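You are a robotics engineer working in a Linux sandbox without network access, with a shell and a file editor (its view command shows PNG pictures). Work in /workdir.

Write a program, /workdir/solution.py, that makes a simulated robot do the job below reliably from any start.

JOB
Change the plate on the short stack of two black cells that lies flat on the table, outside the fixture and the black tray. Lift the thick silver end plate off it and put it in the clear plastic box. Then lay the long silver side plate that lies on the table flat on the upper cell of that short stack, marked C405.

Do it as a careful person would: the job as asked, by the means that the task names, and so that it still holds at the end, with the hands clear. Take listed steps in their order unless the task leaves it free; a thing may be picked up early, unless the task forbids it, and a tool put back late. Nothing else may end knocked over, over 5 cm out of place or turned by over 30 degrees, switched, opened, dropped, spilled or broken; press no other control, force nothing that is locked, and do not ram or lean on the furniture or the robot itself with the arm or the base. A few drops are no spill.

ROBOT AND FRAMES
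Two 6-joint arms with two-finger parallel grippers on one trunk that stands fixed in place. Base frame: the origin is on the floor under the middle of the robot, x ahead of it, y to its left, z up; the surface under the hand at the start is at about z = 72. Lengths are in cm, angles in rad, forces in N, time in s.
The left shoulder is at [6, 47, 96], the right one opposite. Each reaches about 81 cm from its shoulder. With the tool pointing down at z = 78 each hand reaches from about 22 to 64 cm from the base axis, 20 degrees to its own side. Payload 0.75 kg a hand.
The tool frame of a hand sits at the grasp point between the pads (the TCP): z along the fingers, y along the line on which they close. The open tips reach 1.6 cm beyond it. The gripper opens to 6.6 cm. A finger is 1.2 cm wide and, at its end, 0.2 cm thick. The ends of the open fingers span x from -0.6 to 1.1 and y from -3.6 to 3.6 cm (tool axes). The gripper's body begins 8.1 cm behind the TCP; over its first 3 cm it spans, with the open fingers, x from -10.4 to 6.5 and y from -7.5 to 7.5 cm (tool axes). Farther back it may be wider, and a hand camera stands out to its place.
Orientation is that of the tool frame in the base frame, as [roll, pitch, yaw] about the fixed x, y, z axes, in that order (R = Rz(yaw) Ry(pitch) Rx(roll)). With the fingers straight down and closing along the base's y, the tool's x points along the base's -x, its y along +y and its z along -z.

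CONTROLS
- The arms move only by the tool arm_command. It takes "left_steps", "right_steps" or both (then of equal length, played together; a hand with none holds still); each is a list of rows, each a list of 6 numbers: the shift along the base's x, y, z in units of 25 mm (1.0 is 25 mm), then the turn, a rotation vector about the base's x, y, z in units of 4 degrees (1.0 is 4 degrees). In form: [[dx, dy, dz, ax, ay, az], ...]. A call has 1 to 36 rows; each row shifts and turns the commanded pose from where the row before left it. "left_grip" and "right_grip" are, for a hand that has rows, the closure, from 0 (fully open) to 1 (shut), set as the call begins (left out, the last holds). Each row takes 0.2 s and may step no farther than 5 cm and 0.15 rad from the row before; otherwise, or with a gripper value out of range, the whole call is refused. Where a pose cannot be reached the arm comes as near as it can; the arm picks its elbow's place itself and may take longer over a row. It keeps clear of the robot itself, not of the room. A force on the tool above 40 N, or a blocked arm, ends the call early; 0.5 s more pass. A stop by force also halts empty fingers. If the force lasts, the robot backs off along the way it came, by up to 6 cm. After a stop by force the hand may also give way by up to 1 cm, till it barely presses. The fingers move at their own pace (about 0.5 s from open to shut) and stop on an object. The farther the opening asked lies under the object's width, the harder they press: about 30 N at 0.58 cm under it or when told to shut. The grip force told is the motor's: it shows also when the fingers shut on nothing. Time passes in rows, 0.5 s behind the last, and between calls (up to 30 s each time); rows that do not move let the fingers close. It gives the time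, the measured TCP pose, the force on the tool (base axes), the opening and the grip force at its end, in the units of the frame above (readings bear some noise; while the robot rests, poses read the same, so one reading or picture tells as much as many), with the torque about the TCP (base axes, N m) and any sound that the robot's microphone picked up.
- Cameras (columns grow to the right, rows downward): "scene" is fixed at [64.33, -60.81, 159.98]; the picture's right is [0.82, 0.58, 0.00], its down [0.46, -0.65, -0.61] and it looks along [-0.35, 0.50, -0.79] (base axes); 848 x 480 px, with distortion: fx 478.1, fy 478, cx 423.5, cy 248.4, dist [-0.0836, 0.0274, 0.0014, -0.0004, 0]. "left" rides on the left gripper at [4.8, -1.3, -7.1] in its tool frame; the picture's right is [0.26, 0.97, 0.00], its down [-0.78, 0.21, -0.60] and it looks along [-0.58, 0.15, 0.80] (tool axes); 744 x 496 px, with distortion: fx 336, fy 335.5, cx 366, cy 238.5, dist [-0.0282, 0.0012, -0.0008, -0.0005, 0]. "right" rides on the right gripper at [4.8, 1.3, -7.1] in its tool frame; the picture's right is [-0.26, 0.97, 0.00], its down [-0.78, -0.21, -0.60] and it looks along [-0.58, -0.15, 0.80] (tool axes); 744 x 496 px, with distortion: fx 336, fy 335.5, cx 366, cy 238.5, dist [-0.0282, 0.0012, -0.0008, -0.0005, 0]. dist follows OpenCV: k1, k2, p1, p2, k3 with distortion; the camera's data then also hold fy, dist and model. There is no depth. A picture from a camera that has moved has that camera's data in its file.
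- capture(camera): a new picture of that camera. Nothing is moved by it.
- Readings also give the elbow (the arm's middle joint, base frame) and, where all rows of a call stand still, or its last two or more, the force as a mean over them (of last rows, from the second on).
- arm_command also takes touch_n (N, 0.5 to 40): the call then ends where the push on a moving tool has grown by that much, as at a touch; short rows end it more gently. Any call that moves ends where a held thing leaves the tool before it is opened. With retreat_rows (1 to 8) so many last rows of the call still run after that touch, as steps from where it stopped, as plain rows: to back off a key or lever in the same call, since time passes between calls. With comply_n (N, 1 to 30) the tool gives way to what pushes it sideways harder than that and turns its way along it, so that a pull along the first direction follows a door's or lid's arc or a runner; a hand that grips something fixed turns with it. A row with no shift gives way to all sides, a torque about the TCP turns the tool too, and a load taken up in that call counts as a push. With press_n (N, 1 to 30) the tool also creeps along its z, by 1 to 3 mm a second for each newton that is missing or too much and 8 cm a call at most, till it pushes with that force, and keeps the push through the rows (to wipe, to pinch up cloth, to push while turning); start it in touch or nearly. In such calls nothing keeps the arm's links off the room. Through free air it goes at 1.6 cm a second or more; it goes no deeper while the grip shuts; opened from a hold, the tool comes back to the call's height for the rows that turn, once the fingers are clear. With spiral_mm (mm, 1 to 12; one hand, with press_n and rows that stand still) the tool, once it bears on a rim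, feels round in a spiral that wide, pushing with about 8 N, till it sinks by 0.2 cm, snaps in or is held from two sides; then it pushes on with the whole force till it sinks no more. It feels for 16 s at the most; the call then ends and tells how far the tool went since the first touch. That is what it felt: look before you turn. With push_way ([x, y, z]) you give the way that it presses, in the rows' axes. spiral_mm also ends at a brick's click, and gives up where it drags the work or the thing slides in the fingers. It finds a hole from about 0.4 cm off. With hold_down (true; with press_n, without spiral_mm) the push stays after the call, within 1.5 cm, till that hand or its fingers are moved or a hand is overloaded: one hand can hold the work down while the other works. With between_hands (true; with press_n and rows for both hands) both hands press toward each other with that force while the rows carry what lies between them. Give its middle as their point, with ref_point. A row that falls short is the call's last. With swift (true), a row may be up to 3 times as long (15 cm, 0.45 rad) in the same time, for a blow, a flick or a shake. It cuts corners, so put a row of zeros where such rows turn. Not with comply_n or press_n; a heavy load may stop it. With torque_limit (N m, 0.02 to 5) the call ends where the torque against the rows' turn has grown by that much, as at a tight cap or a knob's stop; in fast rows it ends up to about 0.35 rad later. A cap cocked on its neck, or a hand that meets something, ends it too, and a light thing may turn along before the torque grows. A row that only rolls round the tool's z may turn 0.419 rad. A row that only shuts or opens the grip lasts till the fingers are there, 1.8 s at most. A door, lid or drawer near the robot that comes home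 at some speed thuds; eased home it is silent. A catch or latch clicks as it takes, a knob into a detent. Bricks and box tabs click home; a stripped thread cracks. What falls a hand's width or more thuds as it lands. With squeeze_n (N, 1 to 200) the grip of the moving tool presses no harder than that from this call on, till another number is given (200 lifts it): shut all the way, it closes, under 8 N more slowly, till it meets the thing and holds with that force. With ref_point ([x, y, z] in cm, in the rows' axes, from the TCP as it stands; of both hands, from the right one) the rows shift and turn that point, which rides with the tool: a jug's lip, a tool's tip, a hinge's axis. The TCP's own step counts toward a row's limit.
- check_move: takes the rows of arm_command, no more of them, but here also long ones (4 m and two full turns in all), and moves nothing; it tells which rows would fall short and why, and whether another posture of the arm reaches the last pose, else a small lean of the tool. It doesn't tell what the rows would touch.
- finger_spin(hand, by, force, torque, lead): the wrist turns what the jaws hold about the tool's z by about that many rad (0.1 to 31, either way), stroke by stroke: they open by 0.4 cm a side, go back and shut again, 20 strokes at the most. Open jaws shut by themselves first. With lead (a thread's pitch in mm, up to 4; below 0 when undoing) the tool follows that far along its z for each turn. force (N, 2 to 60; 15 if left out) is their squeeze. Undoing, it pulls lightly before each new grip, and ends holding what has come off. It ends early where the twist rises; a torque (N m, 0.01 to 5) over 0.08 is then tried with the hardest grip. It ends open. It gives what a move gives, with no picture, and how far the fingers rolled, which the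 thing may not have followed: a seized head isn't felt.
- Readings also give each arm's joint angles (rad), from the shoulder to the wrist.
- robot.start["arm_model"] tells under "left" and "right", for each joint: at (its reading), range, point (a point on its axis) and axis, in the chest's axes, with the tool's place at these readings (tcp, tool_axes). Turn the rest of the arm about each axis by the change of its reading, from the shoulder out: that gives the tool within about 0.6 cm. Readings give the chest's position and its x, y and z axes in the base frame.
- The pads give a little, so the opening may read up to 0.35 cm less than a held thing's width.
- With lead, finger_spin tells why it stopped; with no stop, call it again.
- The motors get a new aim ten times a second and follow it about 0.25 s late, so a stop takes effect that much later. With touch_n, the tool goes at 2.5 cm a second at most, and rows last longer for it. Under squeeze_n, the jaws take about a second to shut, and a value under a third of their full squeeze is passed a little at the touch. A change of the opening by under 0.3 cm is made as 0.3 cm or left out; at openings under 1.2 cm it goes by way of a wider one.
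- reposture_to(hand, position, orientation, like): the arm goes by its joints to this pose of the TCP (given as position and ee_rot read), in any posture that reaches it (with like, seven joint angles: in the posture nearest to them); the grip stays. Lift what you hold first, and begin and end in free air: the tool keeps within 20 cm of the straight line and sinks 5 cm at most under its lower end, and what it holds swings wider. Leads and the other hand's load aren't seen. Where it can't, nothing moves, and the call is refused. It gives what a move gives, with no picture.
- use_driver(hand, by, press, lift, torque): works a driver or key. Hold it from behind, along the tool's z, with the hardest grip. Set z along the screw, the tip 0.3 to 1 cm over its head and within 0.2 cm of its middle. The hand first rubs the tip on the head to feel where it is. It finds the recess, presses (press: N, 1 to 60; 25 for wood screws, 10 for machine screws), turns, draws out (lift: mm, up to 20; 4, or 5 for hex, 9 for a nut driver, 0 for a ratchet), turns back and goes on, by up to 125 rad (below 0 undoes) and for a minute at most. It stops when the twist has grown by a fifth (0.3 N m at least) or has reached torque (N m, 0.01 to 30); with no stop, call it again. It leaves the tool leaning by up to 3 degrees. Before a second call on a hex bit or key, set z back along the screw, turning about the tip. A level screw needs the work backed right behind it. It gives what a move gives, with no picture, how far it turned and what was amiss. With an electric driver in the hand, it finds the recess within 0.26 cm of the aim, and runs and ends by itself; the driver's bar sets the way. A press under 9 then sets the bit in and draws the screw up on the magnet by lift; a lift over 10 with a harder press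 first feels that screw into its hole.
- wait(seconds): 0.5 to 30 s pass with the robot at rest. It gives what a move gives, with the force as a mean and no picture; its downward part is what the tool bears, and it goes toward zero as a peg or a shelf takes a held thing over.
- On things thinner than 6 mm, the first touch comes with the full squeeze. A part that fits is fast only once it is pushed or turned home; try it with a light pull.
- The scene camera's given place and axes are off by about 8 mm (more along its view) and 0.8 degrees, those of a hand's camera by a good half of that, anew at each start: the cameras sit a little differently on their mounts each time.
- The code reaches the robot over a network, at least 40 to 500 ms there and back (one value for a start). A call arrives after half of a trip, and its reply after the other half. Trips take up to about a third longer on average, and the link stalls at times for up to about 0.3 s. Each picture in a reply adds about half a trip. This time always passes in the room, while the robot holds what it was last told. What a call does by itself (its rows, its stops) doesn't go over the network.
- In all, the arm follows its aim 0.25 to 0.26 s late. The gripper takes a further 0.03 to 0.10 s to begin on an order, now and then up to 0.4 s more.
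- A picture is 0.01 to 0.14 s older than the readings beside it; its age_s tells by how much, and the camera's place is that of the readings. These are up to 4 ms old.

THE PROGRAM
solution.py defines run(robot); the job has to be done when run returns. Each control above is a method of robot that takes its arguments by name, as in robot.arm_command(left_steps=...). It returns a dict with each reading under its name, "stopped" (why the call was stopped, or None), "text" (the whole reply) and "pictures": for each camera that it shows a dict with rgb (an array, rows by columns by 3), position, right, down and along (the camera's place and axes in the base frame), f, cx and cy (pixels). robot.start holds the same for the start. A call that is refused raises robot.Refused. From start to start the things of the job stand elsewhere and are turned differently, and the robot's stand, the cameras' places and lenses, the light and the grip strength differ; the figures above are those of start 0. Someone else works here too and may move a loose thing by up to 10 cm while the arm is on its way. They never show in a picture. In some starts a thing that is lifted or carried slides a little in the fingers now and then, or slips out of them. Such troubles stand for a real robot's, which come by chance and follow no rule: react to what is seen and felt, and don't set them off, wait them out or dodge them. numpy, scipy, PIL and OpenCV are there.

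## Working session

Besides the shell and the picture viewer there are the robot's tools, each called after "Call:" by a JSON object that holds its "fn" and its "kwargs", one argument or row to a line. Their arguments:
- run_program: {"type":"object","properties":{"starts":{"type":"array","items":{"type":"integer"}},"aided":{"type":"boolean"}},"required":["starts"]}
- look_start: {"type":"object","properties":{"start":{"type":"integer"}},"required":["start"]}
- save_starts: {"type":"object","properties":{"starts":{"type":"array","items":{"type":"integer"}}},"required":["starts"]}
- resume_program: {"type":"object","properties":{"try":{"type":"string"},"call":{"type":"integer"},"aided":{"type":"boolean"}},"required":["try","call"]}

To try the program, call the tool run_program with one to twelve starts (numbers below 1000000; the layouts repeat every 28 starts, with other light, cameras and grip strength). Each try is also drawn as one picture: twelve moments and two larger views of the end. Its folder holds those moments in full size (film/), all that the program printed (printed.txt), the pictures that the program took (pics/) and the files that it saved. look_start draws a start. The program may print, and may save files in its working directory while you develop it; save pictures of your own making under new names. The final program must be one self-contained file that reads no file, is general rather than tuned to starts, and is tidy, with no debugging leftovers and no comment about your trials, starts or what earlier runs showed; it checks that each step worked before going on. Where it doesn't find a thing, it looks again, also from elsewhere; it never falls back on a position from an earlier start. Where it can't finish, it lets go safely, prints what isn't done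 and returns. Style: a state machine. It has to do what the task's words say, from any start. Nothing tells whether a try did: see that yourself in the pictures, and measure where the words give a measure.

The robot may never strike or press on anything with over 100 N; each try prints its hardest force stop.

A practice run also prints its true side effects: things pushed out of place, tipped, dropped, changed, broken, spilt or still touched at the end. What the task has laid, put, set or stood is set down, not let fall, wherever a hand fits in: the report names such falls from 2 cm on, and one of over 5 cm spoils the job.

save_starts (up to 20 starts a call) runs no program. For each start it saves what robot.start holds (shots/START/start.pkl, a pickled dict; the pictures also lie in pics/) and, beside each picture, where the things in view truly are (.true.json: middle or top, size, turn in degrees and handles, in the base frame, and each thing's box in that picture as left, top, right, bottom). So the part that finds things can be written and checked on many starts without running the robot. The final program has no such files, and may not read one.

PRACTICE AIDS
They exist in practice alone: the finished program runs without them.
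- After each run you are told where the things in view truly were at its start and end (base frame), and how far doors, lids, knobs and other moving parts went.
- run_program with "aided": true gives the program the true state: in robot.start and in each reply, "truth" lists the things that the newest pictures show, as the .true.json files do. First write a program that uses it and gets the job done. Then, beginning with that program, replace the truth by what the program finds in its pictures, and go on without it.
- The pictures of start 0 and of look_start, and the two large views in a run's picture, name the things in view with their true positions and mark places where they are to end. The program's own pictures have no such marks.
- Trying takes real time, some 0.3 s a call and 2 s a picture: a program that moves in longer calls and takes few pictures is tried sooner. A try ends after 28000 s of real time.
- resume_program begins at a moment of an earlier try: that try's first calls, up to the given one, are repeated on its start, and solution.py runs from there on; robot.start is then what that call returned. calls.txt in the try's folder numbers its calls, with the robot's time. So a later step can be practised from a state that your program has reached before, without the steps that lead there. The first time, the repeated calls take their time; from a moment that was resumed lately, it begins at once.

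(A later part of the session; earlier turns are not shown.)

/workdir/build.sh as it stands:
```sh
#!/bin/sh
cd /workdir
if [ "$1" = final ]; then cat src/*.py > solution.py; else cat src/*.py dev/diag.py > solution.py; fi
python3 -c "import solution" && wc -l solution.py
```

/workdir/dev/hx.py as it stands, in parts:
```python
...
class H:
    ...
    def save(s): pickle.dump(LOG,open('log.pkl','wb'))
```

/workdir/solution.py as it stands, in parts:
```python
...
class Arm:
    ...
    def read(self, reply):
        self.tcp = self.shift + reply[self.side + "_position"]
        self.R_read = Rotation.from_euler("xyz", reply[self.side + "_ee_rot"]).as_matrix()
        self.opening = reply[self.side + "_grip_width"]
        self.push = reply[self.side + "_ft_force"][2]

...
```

```bash
cd /workdir; cat runs/062_start190/diag.txt | cut -c1-170
```

```text
[survey] call 0 t 0
    #1 end plate NONE q0.36
    mount q0.80 [ 0.33  0.06 -0.04]
    #2 end plate q0.60 s0.94 err [-0.5  1.5 -0.4] 4
    shift [0.  0.  0.4] twist [-0.5  0.3 -0.1] 
    #2 end plate q0.36 s1.00 err [-1.8 -2.5 -1.8] 0
    #2 stack q0.41 s0.63 err [ 0.3 -5.8  4.7] 90
    #2 box q0.51 s0.89 err [-1.6 -1.9 -0.7] -0
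    #2 side plate q0.42 s0.74 err [-2.2 -1.8 -2.3] 0
[choose] call 8 t 16
    plan right c2.6 carry grip [0.6 0. ] pick [ 57.8 -12.1  81.5] [85. 35. -0.] place [ 43.6 -36.3  72.9] [-4. 35.  0.] reach [55.9 29. ]
[approach] call 8 t 16
    #3 box q0.52 s0.89 err [-2.1 -1.9 -0.9] -0
    #3 end plate q0.37 s0.83 err [-1.8 -3.  -1.4] 1
    mount q0.72 [ 0.29  0.13 -0.07]
    #4 end plate q0.52 s0.89 err [-1.7  0.3 -0. ] 5
    shift [0.  0.  0.4] twist [-3.2 -0.5  0.9] 
    plan right c3.4 draw grip [-4.9  5.6] pick [ 52.8 -13.1  81.5] [95. 20.  0.] place [ 48.8 -10.8  81.5] [65. 20.  0.] reach [54.1 50.2]
    #5 box q0.55 s0.92 err [-1.5 -0.6 -1.9] -0
    #5 end plate q0.36 s0.94 err [-1.8 -0.9 -2.1] 1
    #6 box q0.56 s0.88 err [-1.5 -0.7 -1.9] 0
    #6 end plate q0.36 s0.68 err [-1.8 -1.3 -1.7] 0
    mount q0.71 [ 0.23  0.11 -0.04]
    #7 end plate q0.51 s0.86 err [-1.5  0.1  0. ] 4
    shift [-1.4 -3.4  0.4] twist [-1.6 -0.6  4.8] 
[hover] call 20 t 47
    mount q0.81 [ 0.27  0.15 -0.07]
    #8 end plate q0.59 s0.54 err [-1.6 -3.5 -0.1] 1
    shift [-1.7 -3.3  0.5] twist [ 0.1 -0.9  4.7] 
[grasp] call 23 t 62
    lowered: off [ 0.1 -0.1  0.1] [-0.1  0.1  0.1]
    shut 0.57
    #9 box q0.55 s0.86 err [-1.5 -0.6 -2. ] -0
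    #9 end plate q0.36 s0.57 err [-1.9 -4.2 -0.9] 1
[draw] call 32 t 74
[survey] call 36 t 87
    #10 end plate q0.48 s1.00 err [-1.9 -0.5 -2.7] -1
    #10 stack NONE q0.41
    #10 box q0.53 s0.88 err [-1.5 -1.  -1.8] -0
    #10 side plate q0.42 s0.70 err [-2.2 -2.  -2.2] 0
[choose] call 39 t 95
    plan right c3.3 carry grip [0.6 0. ] pick [ 56.8 -11.   81.5] [50. 35.  0.] place [ 49.2 -35.9  72.9] [-4. 35.  0.] reach [54.7 37.3]
[approach] call 39 t 95
    #11 box q0.55 s0.87 err [-1.5 -0.6 -1.9] -0
    #11 end plate q0.48 s1.00 err [-1.9 -0.6 -2.6] -1
    mount q0.74 [ 0.24  0.09 -0.23]
    #12 end plate q0.53 s0.96 err [-1.9 -3.6  0.4] -0
    shift [-1.8 -3.6  0. ] twist [-0.6 -0.6  5.4] 
[hover] call 43 t 103
    mount q0.74 [ 0.27  0.04 -0.1 ]
    #13 end plate q0.54 s0.55 err [-2.1 -3.7 -0.3] -1
    shift [-1.7 -3.9  0.3] twist [-0.2 -1.2  5.2] 
[grasp] call 46 t 116
    lowered: off [-0.   0.1  0.1] [0.4 0.  0.1]
    shut 0.57
    #14 box q0.53 s0.87 err [-1.5 -1.1 -1.8] -0
    #14 end plate q0.44 s0.51 err [-1.9 -1.  -2.2] -0
    route ['[ 49.2 -36.   75.5] [-4. 35.  0.]'] 3 from [ 50.  -11.   83.1] [30. 35.  0.] R 49.9
[lift] call 54 t 127
[carry] call 56 t 135
[aim] call 58 t 142
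    shift [-1.5 -3.7  0.3] twist [-0.2 -1.2  5.2] 
    load q0.45 err [-1.5 -3.6  1.1] 1 true tilt 4
    #15 box q0.47 s0.75 err [-1.7 -2.3 -0.2] -0
    route ['[ 48.9 -36.   75.5] [-6. 35.  0.]'] 2 from [ 45.6 -35.1  97.9] [-4. 37.  0.] R 38.6
[set_down] call 59 t 142
    lowered: off [0.2 0.1 0.4] [-0.1  0.6  0.3]
[survey] call 68 t 155
    #16 end plate q0.45 s1.00 err [-2.  -0.7 -2.2] -0
    #16 stack q0.60 s0.80 err [-1.9 -0.8 -2.2] 1
    #16 box q0.53 s0.80 err [-1.5 -0.7 -1.9] -1
    #16 side plate q0.41 s0.94 err [-2.2 -1.7 -2.3] -0
[choose] call 71 t 163
[measure] call 71 t 163
    #17 stack q0.51 s0.80 err [-1.9 -1.9 -1.3] 1
[choose] call 72 t 163
    plan left c4.7 carry grip [0.4 5.3] pick [63.8 16.5 72.2] [-1. 40.  0.] place [43.3  7.6 72.2] [-90.  40.   0.] reach [54.3 46.1]
[approach] call 72 t 163
    #18 box q0.54 s0.79 err [-1.5 -1.  -1.8] 0
    #18 side plate q0.40 s0.94 err [-2.2 -2.1 -2. ] -0
    mount q0.74 [ 0.12 -0.43  0.39]
    #19 side plate q0.62 s1.00 err [-0.2 -0.3  0.2] 1
    shift [ 0.   0.  -0.2] twist [ 0.3  2.5 -0.1] 
    plan left c6.9 carry grip [-3.6 -5.3] pick [61.9 10.7 72.2] [-0. 45.  0.] place [32.7  3.6 72.2] [-90.  45.   0.] reach [55.1 39.6]
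    #20 box q0.53 s0.80 err [-1.5 -0.7 -1.8] -1
    #20 side plate q0.43 s0.94 err [-2.1 -1.  -2.8] -0
    plan left c4.7 carry grip [0.4 5.3] pick [63.8 16.5 72.2] [-1. 40.  0.] place [43.3  7.6 72.2] [-90.  40.   0.] reach [53.8 45.7]
    #21 box q0.53 s0.81 err [-1.5 -0.6 -1.9] -1
    #21 side plate q0.41 s0.94 err [-2.2 -2.1 -2. ] -0
    mount q0.74 [ 0.02 -0.43  0.29]
    #22 side plate q0.60 s1.00 err [-0.1  0.4  0. ] 2
    shift [ 0.   0.  -0.2] twist [ 1.4  1.8 -0.3] 
    plan left c7.1 carry grip [-3.6 -5.3] pick [62.1 11.4 72.2] [ 1. 45.  0.] place [32.7 11.6 72.2] [-90.  45.   0.] reach [55.4 34.2]
    #23 box q0.53 s0.80 err [-1.5 -0.7 -1.9] -1
    #23 side plate q0.43 s0.94 err [-2.1 -0.9 -2.9] -0
    plan left c4.7 carry grip [0.4 5.3] pick [63.7 16.5 72.2] [-1. 40.  0.] place [43.3  7.6 72.2] [-90.  40.   0.] reach [54.1 45.5]
Setback: the side plate can't be approached.
[recover] call 87 t 203
[survey] call 87 t 203
    #24 end plate q0.45 s1.00 err [-2.  -0.7 -2.2] -0
    #24 stack q0.50 s0.80 err [-1.9 -1.9 -1.2] 1
    #24 box q0.53 s0.80 err [-1.5 -1.  -1.7] -0
    #24 side plate q0.41 s0.94 err [-2.2 -1.8 -2.3] -0
[choose] call 90 t 213
    plan left c5.0 carry grip [-1.6  5.3] pick [61.8 16.6 72.2] [-1. 35.  0.] place [43.3  1.6 72.2] [-90.  35.   0.] reach [53.6 49.9]
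[approach] call 90 t 213
    #25 box q0.53 s0.80 err [-1.5 -0.7 -1.8] -1
    #25 side plate q0.41 s0.94 err [-2.3 -2.1 -2. ] -0
    mount q0.75 [ 0.03 -0.48  0.29]
    #26 side plate q0.62 s1.00 err [-0.2 -0.5  0. ] 1
    shift [-2.4 -4.1 -0.3] twist [0.7 2.7 1.1] 
[hover] call 94 t 223
    mount q0.78 [ 0.04 -0.51  0.38]
    #27 side plate q0.55 s0.40 err [-2.9 -5.5 -0. ] -2
    shift [-2.1 -3.7 -0.2] twist [-0.2  1.9  0.1] 
[grasp] call 97 t 237
    lowered: off [ 0.3 -0.2  0.1] [ 0.5  0.6 -0.6]
    shut 0.15
    #28 box q0.54 s0.80 err [-1.5 -1.  -1.7] -0
    #28 side plate q0.37 s0.86 err [-2.  -4.2 -0.4] -1
    route ['[43.3  9.6 75.5] [-90.  35.   0.]'] 3 from [61.2 17.1 75.3] [ 9. 35.  0.] R 53.2
[lift] call 107 t 250
[carry] call 109 t 258
[aim] call 112 t 267
    shift [-0.7 -3.6 -0.2] twist [-0.2  1.9  0.1] 
    load q0.51 err [-1.4 -3.9  0.6] -0 true tilt 5
    #29 stack q0.61 s1.00 err [-1.9 -0.7 -2.5] 0
    route ['[43.3  9.6 75.5] [-87.  35.   0.]'] 2 from [42.7 13.7 88.6] [-87.  36.  -5.] R 43.6
[set_down] call 113 t 267
    lowered: off [ 0.2 -0.1 -0.2] [0.2 0.3 0.2]
[survey] call 123 t 284
    #30 end plate q0.45 s1.00 err [-2.  -0.7 -2.2] -0
    #30 stack q0.62 s1.00 err [-1.9 -0.6 -2.5] 0
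    #30 box q0.55 s0.72 err [-1.5 -1.1 -1.8] 0
    #30 side plate q0.59 s1.00 err [-2.3  1.  -3.7] 0
[choose] call 126 t 290
    plan right c1.5 carry grip [-1.6  5.3] pick [33.4  5.7 72.2] [94. 45.  0.] place [53.6 -6.5 81.2] [10. 45.  0.] reach [52.3 54.5]
[approach] call 126 t 290
    #31 box q0.55 s0.72 err [-1.5 -1.  -1.8] 0
    #31 side plate q0.59 s0.86 err [-2.2  0.6 -3.3] 0
    mount q0.79 [ 0.17  0.05 -0.17]
    #32 side plate q0.66 s1.00 err [-1.5 -3.9  0. ] -0
    shift [-1.3 -3.9  0.3] twist [-0.5 -0.6  4.8] 
[hover] call 130 t 302
    mount q0.75 [ 0.25  0.08 -0.08]
    #33 side plate q0.55 s0.53 err [-1.6 -3.8 -0.1] 1
    shift [-1.2 -4.   0.5] twist [ 0.4 -0.3  5.2] 
[grasp] call 133 t 318
    lowered: off [0.3 0.1 0.2] [ 0.2  0.2 -0.6]
    shut 0.15
    #34 box q0.50 s0.72 err [-1.6 -1.7 -0.9] -0
    #34 side plate q0.51 s0.69 err [-1.9 -1.9 -1.8] 1
    route ['[53.6 -6.5 84.6] [10. 45.  0.]'] 3 from [32.7  6.  75.3] [94. 45.  0.] R 51.8
[lift] call 141 t 330
[carry] call 143 t 337
[aim] call 147 t 357
    shift [-1.5 -4.3  0.5] twist [ 0.4 -0.3  5.2] 
    load q0.45 err [-1.2 -4.1  0.7] 0 true tilt 1
    #35 stack q0.55 s0.72 err [-1.9 -1.  -2. ] 1
    route ['[53.5 -6.4 84.6] [12. 45.  0.]'] 2 from [53.  -6.5 87.5] [13. 47. -3.] R 54.7
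[set_down] call 148 t 357
    lowered: off [0.2 0.  0.5] [-0.4  0.6  0.4]
[survey] call 155 t 371
    #36 end plate q0.45 s1.00 err [-2.  -0.7 -2.2] -0
    #36 stack NONE q0.39
    #36 box q0.55 s0.70 err [-1.5 -1.  -1.9] 0
    #36 side plate q0.49 s1.00 err [-1.9 -0.9 -2.4] 0
[choose] call 158 t 380
[finish] call 158 t 380
The end plate is in the box and the side plate lies on the stack.
```

View /workdir/runs/062_start190/film.png

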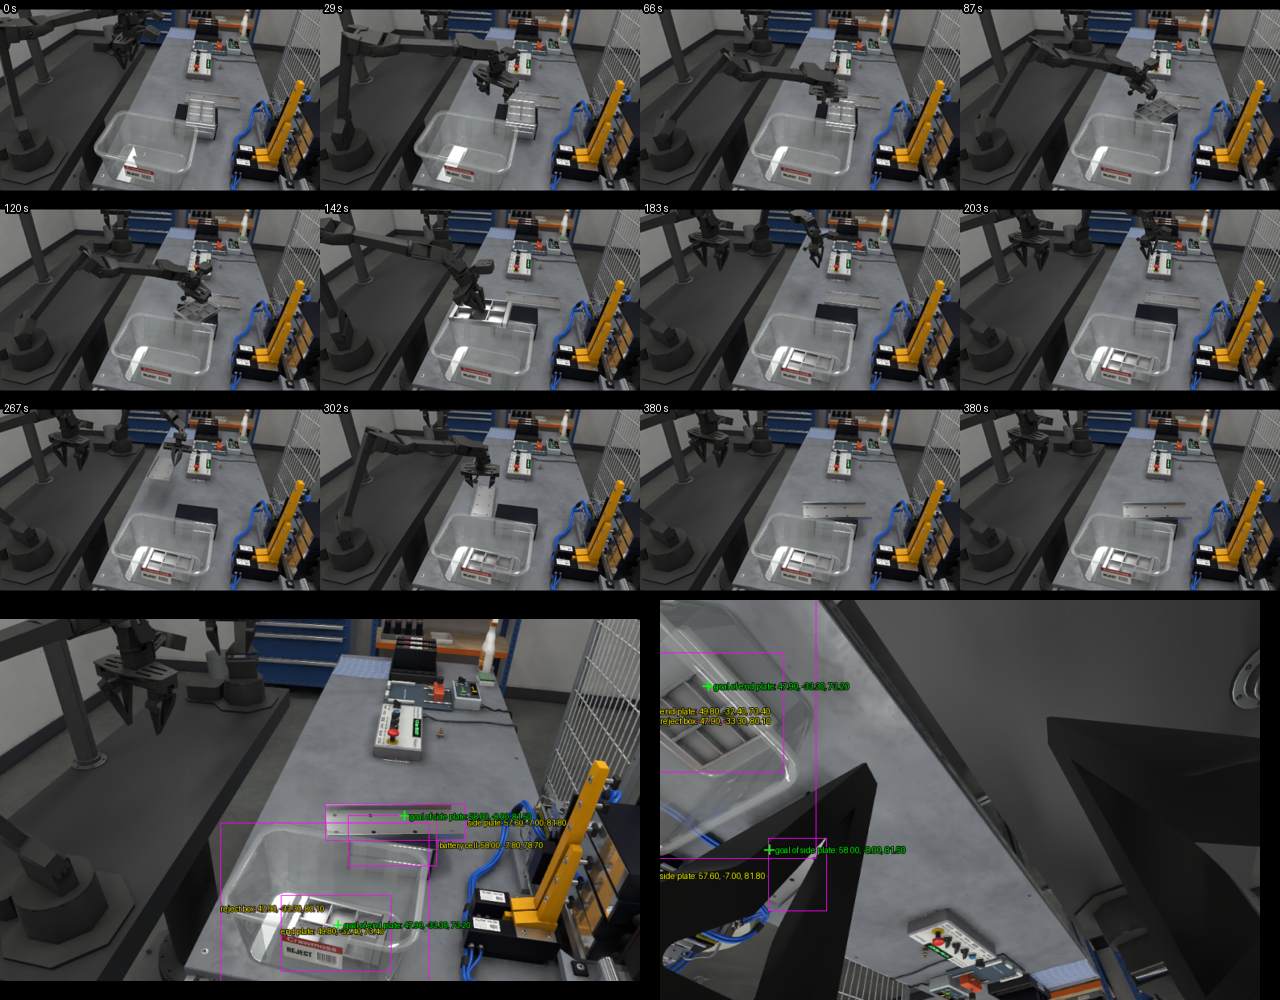

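```bash
cd /workdir; ./build.sh final; cp -r src src_v17; cp solution.py dev/solution_063.py; diff solution.py dev/solution_060.py; python -c "import ast;ast.parse(open('solution.py').read())"
```

```text
1561 solution.py
1418d1417
<         enough = WEAK if self.doubts(self.approach) else GOOD  # a faint match will do once an approach has failed
1422c1421
<             drift = 7 if self.glance() > enough else 4.5  # if the part lies still, any difference is the arm's
---
>             drift = 7 if self.glance() > GOOD else 4.5  # if the part lies still, any difference is the arm's
```

Call:
{"fn": "run_program", "kwargs": {
  "starts": [200,201,202,203,204,205,206,207,208,209,210,211]
}}

```text
start 200: the program ran to its end; ended at 279 s after 106 calls; force stops 1, the hardest at 40 N; side effects: none; picture: runs/063_start200/film.png
truly, at the start (base frame, cm): end plate middle [54.8, -3.0, 82.0], turned -90.0 degrees; reject box middle [38.0, -25.0, 80.1], turned 0.0 degrees; side plate middle [54.1, 15.3, 72.8], turned 3.0 degrees; battery cell middle [53.0, -2.8, 78.7], turned 0.0 degrees; battery cell middle [53.0, -2.8, 74.2], turned 0.0 degrees
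truly, at the end (base frame, cm): end plate middle [38.3, -23.7, 73.4], turned -175.0 degrees; reject box middle [38.0, -25.0, 80.1], turned 0.0 degrees; side plate middle [53.4, -3.1, 81.8], turned -3.0 degrees; battery cell middle [53.0, -2.8, 78.7], turned 0.0 degrees
truly, parts that move: red stop button slides from 0 (shut) to 8 (open) mm: 0 at the start, 0 to 0 on the way, 0 at the end; rear clamp switch turns from 0 (shut) to 90 (open) degrees: 0 at the start, 0 to 0 on the way, 0 at the end; front clamp switch turns from 0 (shut) to 90 (open) degrees: 0 at the start, 0 to 0 on the way, 0 at the end; side clamp switch turns from 0 (shut) to 90 (open) degrees: 0 at the start, 0 to 0 on the way, 0 at the end; console power switch turns from 0 (shut) to 90 (open) degrees: 90 at the start, 90 to 90 on the way, 90 at the end; tall yellow clamp slides from 0 (shut) to 20 (open) mm: 0 at the start, 0 to 0 on the way, 0 at the end; short yellow clamp slides from 0 (shut) to 20 (open) mm: 0 at the start, 0 to 0 on the way, 0 at the end; near black pusher slides from 0 (shut) to 20 (open) mm: 0 at the start, 0 to 0 on the way, 0 at the end
The end plate is in the box and the side plate lies on the stack.

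start 201: the program ran to its end; ended at 284 s after 101 calls; force stops 0; side effects: none; picture: runs/063_start201/film.png
truly, at the start (base frame, cm): end plate middle [59.8, -3.0, 82.0], turned -90.0 degrees; reject box middle [34.8, -26.6, 80.1], turned -89.0 degrees; side plate middle [37.8, 24.3, 72.8], turned -103.0 degrees; battery cell middle [58.0, -2.8, 78.7], turned 0.0 degrees
truly, at the end (base frame, cm): end plate middle [34.2, -25.1, 73.4], turned -88.0 degrees; reject box middle [34.8, -26.6, 80.1], turned -89.0 degrees; side plate middle [57.8, -2.7, 81.8], turned -13.0 degrees; battery cell middle [58.0, -2.8, 78.7], turned 0.0 degrees
truly, parts that move: front clamp switch turns from 0 (shut) to 90 (open) degrees: 0 at the start, 0 to 0 on the way, 0 at the end; side clamp switch turns from 0 (shut) to 90 (open) degrees: 0 at the start, 0 to 0 on the way, 0 at the end; red stop button slides from 0 (shut) to 8 (open) mm: 0 at the start, 0 to 0 on the way, 0 at the end; rear clamp switch turns from 0 (shut) to 90 (open) degrees: 0 at the start, 0 to 0 on the way, 0 at the end; blue reset button slides from 0 (shut) to 4 (open) mm: -0 at the start, -0 to -0 on the way, -0 at the end; tall yellow clamp slides from 0 (shut) to 20 (open) mm: 0 at the start, 0 to 0 on the way, 0 at the end; short yellow clamp slides from 0 (shut) to 20 (open) mm: 0 at the start, 0 to 0 on the way, 0 at the end; near black pusher slides from 0 (shut) to 20 (open) mm: 0 at the start, 0 to 0 on the way, 0 at the end
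The end plate is in the box and the side plate lies on the stack.

start 202: the program ran to its end; ended at 463 s after 172 calls; force stops 1, the hardest at 40 N; side effects: none; picture: runs/063_start202/film.png
truly, at the start (base frame, cm): end plate middle [59.8, -8.0, 82.0], turned -90.0 degrees; reject box middle [43.0, -30.0, 80.1], turned 0.0 degrees; side plate middle [39.1, 17.2, 72.8], turned -122.0 degrees; battery cell middle [58.0, -7.8, 78.7], turned 0.0 degrees; battery cell middle [58.0, -7.8, 74.2], turned 0.0 degrees
truly, at the end (base frame, cm): end plate middle [44.3, -31.0, 73.4], turned 180.0 degrees; reject box middle [43.0, -30.0, 80.1], turned 0.0 degrees; side plate middle [58.7, -8.9, 81.8], turned 9.0 degrees; battery cell middle [58.0, -7.8, 78.7], turned 0.0 degrees
truly, parts that move: red stop button slides from 0 (shut) to 8 (open) mm: 0 at the start, 0 to 0 on the way, 0 at the end; rear clamp switch turns from 0 (shut) to 90 (open) degrees: 0 at the start, 0 to 0 on the way, 0 at the end; front clamp switch turns from 0 (shut) to 90 (open) degrees: 0 at the start, 0 to 0 on the way, 0 at the end; side clamp switch turns from 0 (shut) to 90 (open) degrees: 0 at the start, 0 to 0 on the way, 0 at the end; blue reset button slides from 0 (shut) to 4 (open) mm: -0 at the start, -0 to -0 on the way, -0 at the end; tall yellow clamp slides from 0 (shut) to 20 (open) mm: 0 at the start, 0 to 0 on the way, 0 at the end; short yellow clamp slides from 0 (shut) to 20 (open) mm: 0 at the start, 0 to 0 on the way, 0 at the end; near black pusher slides from 0 (shut) to 20 (open) mm: 0 at the start, 0 to 0 on the way, 0 at the end
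Setback: the part slipped out of the fingers.
The end plate is in the box and the side plate lies on the stack.

start 203: the program ran to its end; ended at 368 s after 130 calls; force stops 0; side effects: none; picture: runs/063_start203/film.png
truly, at the start (base frame, cm): end plate middle [54.8, -8.0, 82.0], turned -90.0 degrees; reject box middle [38.0, -30.0, 80.1], turned 0.0 degrees; side plate middle [37.3, 14.3, 72.8], turned 127.0 degrees; battery cell middle [53.0, -7.8, 78.7], turned 0.0 degrees; battery cell middle [53.0, -7.8, 74.2], turned 0.0 degrees
truly, at the end (base frame, cm): end plate middle [40.6, -30.8, 73.4], turned -180.0 degrees; reject box middle [38.0, -30.0, 80.1], turned 0.0 degrees; side plate middle [53.2, -8.2, 81.8], turned 7.0 degrees; battery cell middle [53.0, -7.8, 78.7], turned 0.0 degrees
truly, parts that move: tall yellow clamp slides from 0 (shut) to 20 (open) mm: 0 at the start, 0 to 0 on the way, 0 at the end; short yellow clamp slides from 0 (shut) to 20 (open) mm: 0 at the start, 0 to 0 on the way, 0 at the end; near black pusher slides from 0 (shut) to 20 (open) mm: 0 at the start, 0 to 0 on the way, 0 at the end; red stop button slides from 0 (shut) to 8 (open) mm: 0 at the start, 0 to 0 on the way, 0 at the end; rear clamp switch turns from 0 (shut) to 90 (open) degrees: 0 at the start, 0 to 0 on the way, 0 at the end; front clamp switch turns from 0 (shut) to 90 (open) degrees: 0 at the start, 0 to 0 on the way, 0 at the end; side clamp switch turns from 0 (shut) to 90 (open) degrees: 0 at the start, 0 to 0 on the way, 0 at the end; blue reset button slides from 0 (shut) to 4 (open) mm: -0 at the start, -0 to -0 on the way, -0 at the end
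Setback: the side plate isn't under the hand.
The end plate is in the box and the side plate lies on the stack.

start 204: the program ran to its end; ended at 363 s after 131 calls; force stops 0; side effects: none; picture: runs/063_start204/film.png
truly, at the start (base frame, cm): end plate middle [54.8, -8.0, 82.0], turned -90.0 degrees; reject box middle [38.0, -30.0, 80.1], turned 0.0 degrees; side plate middle [48.5, 23.9, 72.8], turned 137.0 degrees; battery cell middle [53.0, -7.8, 78.7], turned 0.0 degrees; battery cell middle [53.0, -7.8, 74.2], turned 0.0 degrees
truly, at the end (base frame, cm): end plate middle [36.9, -30.8, 73.4], turned 3.0 degrees; reject box middle [38.0, -30.0, 80.1], turned 0.0 degrees; side plate middle [53.0, -8.0, 81.8], turned 7.0 degrees; battery cell middle [53.0, -7.8, 78.7], turned 0.0 degrees
truly, parts that move: tall yellow clamp slides from 0 (shut) to 20 (open) mm: 0 at the start, 0 to 0 on the way, 0 at the end; short yellow clamp slides from 0 (shut) to 20 (open) mm: 0 at the start, 0 to 0 on the way, 0 at the end; near black pusher slides from 0 (shut) to 20 (open) mm: 0 at the start, 0 to 0 on the way, 0 at the end; red stop button slides from 0 (shut) to 8 (open) mm: 0 at the start, 0 to 0 on the way, 0 at the end; rear clamp switch turns from 0 (shut) to 90 (open) degrees: 0 at the start, 0 to 0 on the way, 0 at the end; front clamp switch turns from 0 (shut) to 90 (open) degrees: 0 at the start, 0 to 0 on the way, 0 at the end
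Setback: the part slipped out of the fingers.
The end plate is in the box and the side plate lies on the stack.

start 205: the program ran to its end; ended at 579 s after 247 calls; force stops 0; side effects: none; picture: runs/063_start205/film.png
truly, at the start (base frame, cm): end plate middle [54.8, -3.0, 82.0], turned -90.0 degrees; reject box middle [38.0, -25.0, 80.1], turned 0.0 degrees; side plate middle [35.4, 29.7, 72.8], turned 153.0 degrees; battery cell middle [53.0, -2.8, 78.7], turned 0.0 degrees; battery cell middle [53.0, -2.8, 74.2], turned 0.0 degrees
truly, at the end (base frame, cm): end plate middle [38.5, -23.5, 73.4], turned -177.0 degrees; reject box middle [38.0, -25.0, 80.1], turned 0.0 degrees; side plate middle [53.7, -3.9, 81.8], turned 177.0 degrees; battery cell middle [53.0, -2.8, 78.7], turned 0.0 degrees
truly, parts that move: red stop button slides from 0 (shut) to 8 (open) mm: 0 at the start, 0 to 0 on the way, 0 at the end; rear clamp switch turns from 0 (shut) to 90 (open) degrees: 0 at the start, 0 to 0 on the way, 0 at the end; tall yellow clamp slides from 0 (shut) to 20 (open) mm: 0 at the start, 0 to 0 on the way, 0 at the end; near black pusher slides from 0 (shut) to 20 (open) mm: 0 at the start, 0 to 0 on the way, 0 at the end; short yellow clamp slides from 0 (shut) to 20 (open) mm: 0 at the start, 0 to 0 on the way, 0 at the end; front clamp switch turns from 0 (shut) to 90 (open) degrees: 0 at the start, 0 to 0 on the way, 0 at the end; side clamp switch turns from 0 (shut) to 90 (open) degrees: 0 at the start, 0 to 0 on the way, 0 at the end; blue reset button slides from 0 (shut) to 4 (open) mm: -0 at the start, -0 to -0 on the way, -0 at the end
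Setback: the part slipped out of the fingers.
Setback: the part slipped out of the fingers.
Setback: the part slipped out of the fingers.
Setback: the part slipped out of the fingers.
The end plate is in the box and the side plate lies on the stack.

start 206: the program ran to its end; ended at 246 s after 97 calls; force stops 0; side effects: none; picture: runs/063_start206/film.png
truly, at the start (base frame, cm): end plate middle [54.8, -3.0, 82.0], turned -90.0 degrees; reject box middle [38.0, -25.0, 80.1], turned 0.0 degrees; side plate middle [51.2, 24.1, 72.8], turned -172.0 degrees; battery cell middle [53.0, -2.8, 78.7], turned 0.0 degrees; battery cell middle [53.0, -2.8, 74.2], turned 0.0 degrees
truly, at the end (base frame, cm): end plate middle [37.2, -24.6, 73.4], turned -180.0 degrees; reject box middle [38.0, -25.0, 80.1], turned 0.0 degrees; side plate middle [53.4, -3.2, 81.8], turned 176.0 degrees; battery cell middle [53.0, -2.8, 78.7], turned 0.0 degrees
truly, parts that move: tall yellow clamp slides from 0 (shut) to 20 (open) mm: 0 at the start, 0 to 0 on the way, 0 at the end; short yellow clamp slides from 0 (shut) to 20 (open) mm: 0 at the start, 0 to 0 on the way, 0 at the end; near black pusher slides from 0 (shut) to 20 (open) mm: 0 at the start, 0 to 0 on the way, 0 at the end; red stop button slides from 0 (shut) to 8 (open) mm: 0 at the start, 0 to 0 on the way, 0 at the end; rear clamp switch turns from 0 (shut) to 90 (open) degrees: 0 at the start, 0 to 0 on the way, 0 at the end; front clamp switch turns from 0 (shut) to 90 (open) degrees: 0 at the start, 0 to 0 on the way, 0 at the end; side clamp switch turns from 0 (shut) to 90 (open) degrees: 0 at the start, 0 to 0 on the way, 0 at the end; blue reset button slides from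 0 (shut) to 4 (open) mm: -0 at the start, -0 to -0 on the way, -0 at the end
The end plate is in the box and the side plate lies on the stack.

start 207: the program ran to its end; ended at 638 s after 249 calls; force stops 0; side effects: none; picture: runs/063_start207/film.png
truly, at the start (base frame, cm): end plate middle [49.8, -3.0, 82.0], turned -90.0 degrees; reject box middle [35.4, -29.0, 80.1], turned -10.0 degrees; side plate middle [34.6, 20.1, 72.8], turned -49.0 degrees; battery cell middle [48.0, -2.8, 78.7], turned 0.0 degrees; battery cell middle [48.0, -2.8, 74.2], turned 0.0 degrees
truly, at the end (base frame, cm): end plate middle [35.4, -28.2, 73.4], turned 170.0 degrees; reject box middle [35.4, -29.0, 80.1], turned -10.0 degrees; side plate middle [48.2, -2.8, 81.8], turned 3.0 degrees; battery cell middle [48.0, -2.8, 78.7], turned 0.0 degrees
truly, parts that move: front clamp switch turns from 0 (shut) to 90 (open) degrees: 0 at the start, 0 to 0 on the way, 0 at the end; side clamp switch turns from 0 (shut) to 90 (open) degrees: 0 at the start, 0 to 0 on the way, 0 at the end; blue reset button slides from 0 (shut) to 4 (open) mm: -0 at the start, -0 to -0 on the way, -0 at the end; console power switch turns from 0 (shut) to 90 (open) degrees: 90 at the start, 90 to 90 on the way, 90 at the end; red stop button slides from 0 (shut) to 8 (open) mm: 0 at the start, 0 to 0 on the way, 0 at the end; rear clamp switch turns from 0 (shut) to 90 (open) degrees: 0 at the start, 0 to 0 on the way, 0 at the end; tall yellow clamp slides from 0 (shut) to 20 (open) mm: 0 at the start, 0 to 0 on the way, 0 at the end; short yellow clamp slides from 0 (shut) to 20 (open) mm: 0 at the start, 0 to 0 on the way, 0 at the end
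Setback: the part slipped out of the fingers.
Setback: the part slipped out of the fingers.
Setback: the part slipped out of the fingers.
Setback: the fingers landed on something.
The end plate is in the box and the side plate lies on the stack.

start 208: the program ran to its end; ended at 374 s after 135 calls; force stops 0; side effects: none; picture: runs/063_start208/film.png
truly, at the start (base frame, cm): end plate middle [54.8, -3.0, 82.0], turned -90.0 degrees; reject box middle [34.9, -30.7, 80.1], turned -180.0 degrees; side plate middle [57.8, 30.0, 72.8], turned -159.0 degrees; battery cell middle [53.0, -2.8, 78.7], turned 0.0 degrees; battery cell middle [53.0, -2.8, 74.2], turned 0.0 degrees
truly, at the end (base frame, cm): end plate middle [35.5, -30.8, 73.4], turned -176.0 degrees; reject box middle [34.9, -30.7, 80.1], turned -180.0 degrees; side plate middle [53.2, -3.0, 81.8], turned -2.0 degrees; battery cell middle [53.0, -2.8, 78.7], turned 0.0 degrees
truly, parts that move: tall yellow clamp slides from 0 (shut) to 20 (open) mm: 0 at the start, 0 to 0 on the way, 0 at the end; short yellow clamp slides from 0 (shut) to 20 (open) mm: 0 at the start, 0 to 0 on the way, 0 at the end; near black pusher slides from 0 (shut) to 20 (open) mm: 0 at the start, 0 to 0 on the way, 0 at the end; red stop button slides from 0 (shut) to 8 (open) mm: 0 at the start, 0 to 0 on the way, 0 at the end; rear clamp switch turns from 0 (shut) to 90 (open) degrees: 0 at the start, 0 to 0 on the way, 0 at the end; front clamp switch turns from 0 (shut) to 90 (open) degrees: 0 at the start, 0 to 0 on the way, 0 at the end; side clamp switch turns from 0 (shut) to 90 (open) degrees: 0 at the start, 0 to 0 on the way, 0 at the end; blue reset button slides from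 0 (shut) to 4 (open) mm: -0 at the start, -0 to -0 on the way, -0 at the end
The end plate is in the box and the side plate lies on the stack.

start 209: the program ran to its end; ended at 385 s after 134 calls; force stops 0; side effects: none; picture: runs/063_start209/film.png
truly, at the start (base frame, cm): end plate middle [59.7, -8.0, 82.0], turned -90.0 degrees; reject box middle [43.0, -30.0, 80.1], turned 0.0 degrees; side plate middle [57.7, 19.5, 72.8], turned 91.0 degrees; battery cell middle [58.0, -7.8, 78.7], turned 0.0 degrees
truly, at the end (base frame, cm): end plate middle [43.6, -30.0, 73.4], turned -179.0 degrees; reject box middle [43.0, -30.0, 80.1], turned 0.0 degrees; side plate middle [58.5, -8.3, 81.8], turned -172.0 degrees; battery cell middle [58.0, -7.8, 78.7], turned 0.0 degrees
truly, parts that move: tall yellow clamp slides from 0 (shut) to 20 (open) mm: 0 at the start, 0 to 0 on the way, 0 at the end; short yellow clamp slides from 0 (shut) to 20 (open) mm: 0 at the start, 0 to 0 on the way, 0 at the end; near black pusher slides from 0 (shut) to 20 (open) mm: 0 at the start, 0 to 0 on the way, 0 at the end; red stop button slides from 0 (shut) to 8 (open) mm: 0 at the start, 0 to 0 on the way, 0 at the end; rear clamp switch turns from 0 (shut) to 90 (open) degrees: 0 at the start, 0 to 0 on the way, 0 at the end; front clamp switch turns from 0 (shut) to 90 (open) degrees: 0 at the start, 0 to 0 on the way, 0 at the end; side clamp switch turns from 0 (shut) to 90 (open) degrees: 0 at the start, 0 to 0 on the way, 0 at the end
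The end plate is in the box and the side plate lies on the stack.

start 210: the program ran to its end; ended at 229 s after 89 calls; force stops 1, the hardest at 40 N; side effects: none; picture: runs/063_start210/film.png
truly, at the start (base frame, cm): end plate middle [49.8, -3.0, 82.0], turned -90.0 degrees; reject box middle [34.0, -30.2, 80.1], turned 1.0 degrees; side plate middle [33.4, 19.2, 72.8], turned 50.0 degrees; battery cell middle [48.0, -2.8, 78.7], turned 0.0 degrees; battery cell middle [48.0, -2.8, 74.2], turned 0.0 degrees
truly, at the end (base frame, cm): end plate middle [35.8, -29.0, 73.4], turned -175.0 degrees; reject box middle [34.0, -30.2, 80.1], turned 1.0 degrees; side plate middle [48.1, -2.6, 81.8], turned 180.0 degrees; battery cell middle [48.0, -2.8, 78.7], turned 0.0 degrees
truly, parts that move: red stop button slides from 0 (shut) to 8 (open) mm: 0 at the start, 0 to 0 on the way, 0 at the end; rear clamp switch turns from 0 (shut) to 90 (open) degrees: 0 at the start, 0 to 0 on the way, 0 at the end; front clamp switch turns from 0 (shut) to 90 (open) degrees: 0 at the start, 0 to 0 on the way, 0 at the end; side clamp switch turns from 0 (shut) to 90 (open) degrees: 0 at the start, 0 to 0 on the way, 0 at the end; blue reset button slides from 0 (shut) to 4 (open) mm: -0 at the start, -0 to -0 on the way, -0 at the end; console power switch turns from 0 (shut) to 90 (open) degrees: 90 at the start, 90 to 90 on the way, 90 at the end; tall yellow clamp slides from 0 (shut) to 20 (open) mm: 0 at the start, 0 to 0 on the way, 0 at the end; short yellow clamp slides from 0 (shut) to 20 (open) mm: 0 at the start, 0 to 0 on the way, 0 at the end
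The end plate is in the box and the side plate lies on the stack.

start 211: the program ran to its end; ended at 305 s after 127 calls; force stops 0; side effects: none; picture: runs/063_start211/film.png
truly, at the start (base frame, cm): end plate middle [54.8, -3.0, 82.0], turned -90.0 degrees; reject box middle [38.0, -25.0, 80.1], turned 0.0 degrees; side plate middle [42.7, 20.7, 72.8], turned -73.0 degrees; battery cell middle [53.0, -2.8, 78.7], turned 0.0 degrees; battery cell middle [53.0, -2.8, 74.2], turned 0.0 degrees
truly, at the end (base frame, cm): end plate middle [39.6, -24.4, 73.4], turned -177.0 degrees; reject box middle [38.0, -25.0, 80.1], turned 0.0 degrees; side plate middle [52.3, -3.9, 81.8], turned -3.0 degrees; battery cell middle [53.0, -2.8, 78.7], turned 0.0 degrees
truly, parts that move: red stop button slides from 0 (shut) to 8 (open) mm: 0 at the start, 0 to 0 on the way, 0 at the end; console power switch turns from 0 (shut) to 90 (open) degrees: 90 at the start, 90 to 90 on the way, 90 at the end; rear clamp switch turns from 0 (shut) to 90 (open) degrees: 0 at the start, 0 to 0 on the way, 0 at the end; front clamp switch turns from 0 (shut) to 90 (open) degrees: 0 at the start, 0 to 0 on the way, 0 at the end; side clamp switch turns from 0 (shut) to 90 (open) degrees: 0 at the start, 0 to 0 on the way, 0 at the end; tall yellow clamp slides from 0 (shut) to 20 (open) mm: 0 at the start, 0 to 0 on the way, 0 at the end; short yellow clamp slides from 0 (shut) to 20 (open) mm: 0 at the start, 0 to 0 on the way, 0 at the end; near black pusher slides from 0 (shut) to 20 (open) mm: 0 at the start, 0 to 0 on the way, 0 at the end
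Setback: the side plate isn't under the hand.
The end plate is in the box and the side plate lies on the stack.
```

View /workdir/runs/063_start205/film.png

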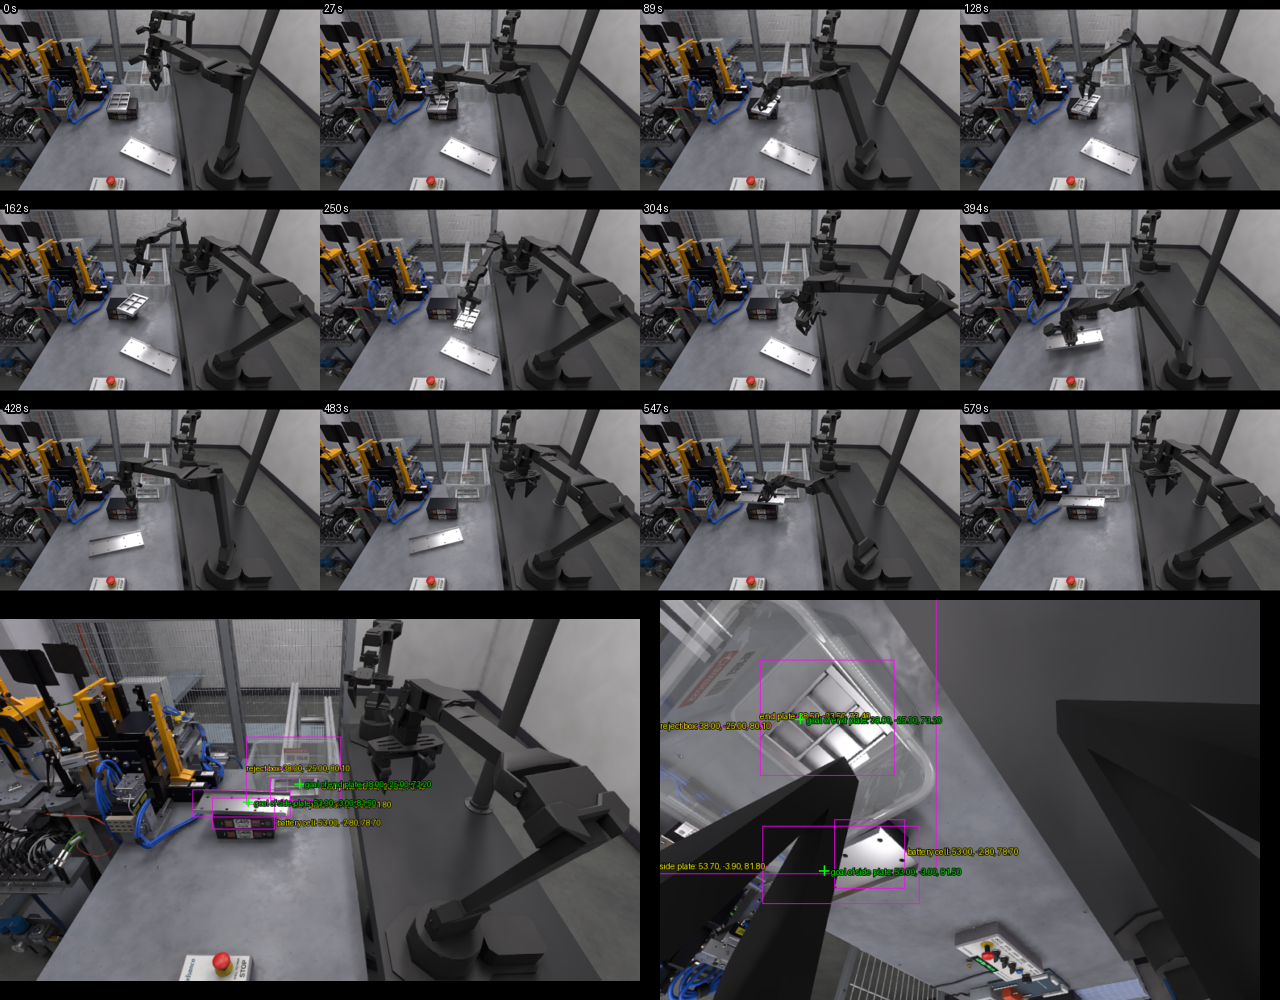

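View /workdir/runs/063_start207/film.png

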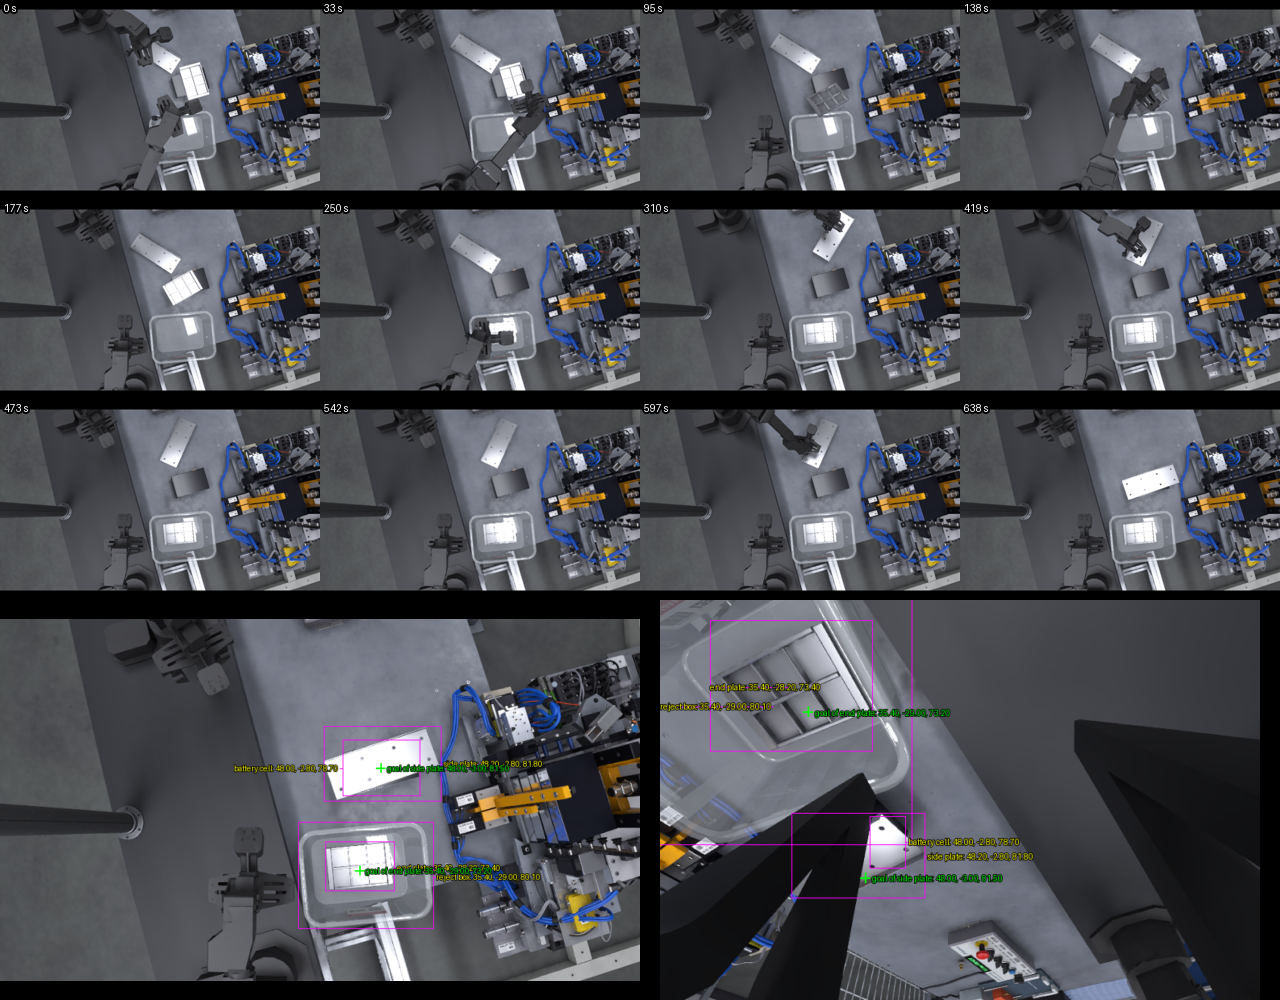

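```bash
cd /workdir; cmp solution.py dev/solution_063.py && cmp solution.py runs/063_start211/solution.py && echo "solution.py is the tested version"; grep -nE "open\(|pickle|truth|imwrite|\.save|start [0-9]|TODO|debug" solution.py; head -30 solution.py; python - <<'E'
from PIL import Image
W,H=640,380
sheet=Image.new('RGB',(W*3,H*4))
for i,s in enumerate(range(200,212)):
    im=Image.open(f'runs/063_start{s}/film.png').convert('RGB').crop((0,610,640,990))
    sheet.paste(im,((i%3)*W,(i//3)*H))
sheet.save('dev/ends_063.png')
E
```

```text
solution.py is the tested version
"""Change the plate on the short stack of cells.

The end plate is pinched by a rib and set down in the clear box; the side plate is then pinched by a
flange and laid on the upper cell. Parts are found by fitting their edges to the pictures, and each
move is planned against what was seen. Lengths are in cm, angles in rad, all in the base frame.

A hand's pose is [x, y, z, heading, lean, roll]: the place of the fingertips, the way they point seen
from above, how far they lean that way from straight down, and their sideways tilt.
"""
import contextlib
import copy
import functools
import itertools
import math
from collections import Counter, namedtuple

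import cv2
import numpy as np
from scipy.spatial.transform import Rotation

DEG = math.pi / 180
TABLE = 72.0
UP = np.array([0, 0, 1.0])


class Setback(Exception):
    """A step didn't work; the job goes on from a fresh look."""


class NoWay(Setback):
```

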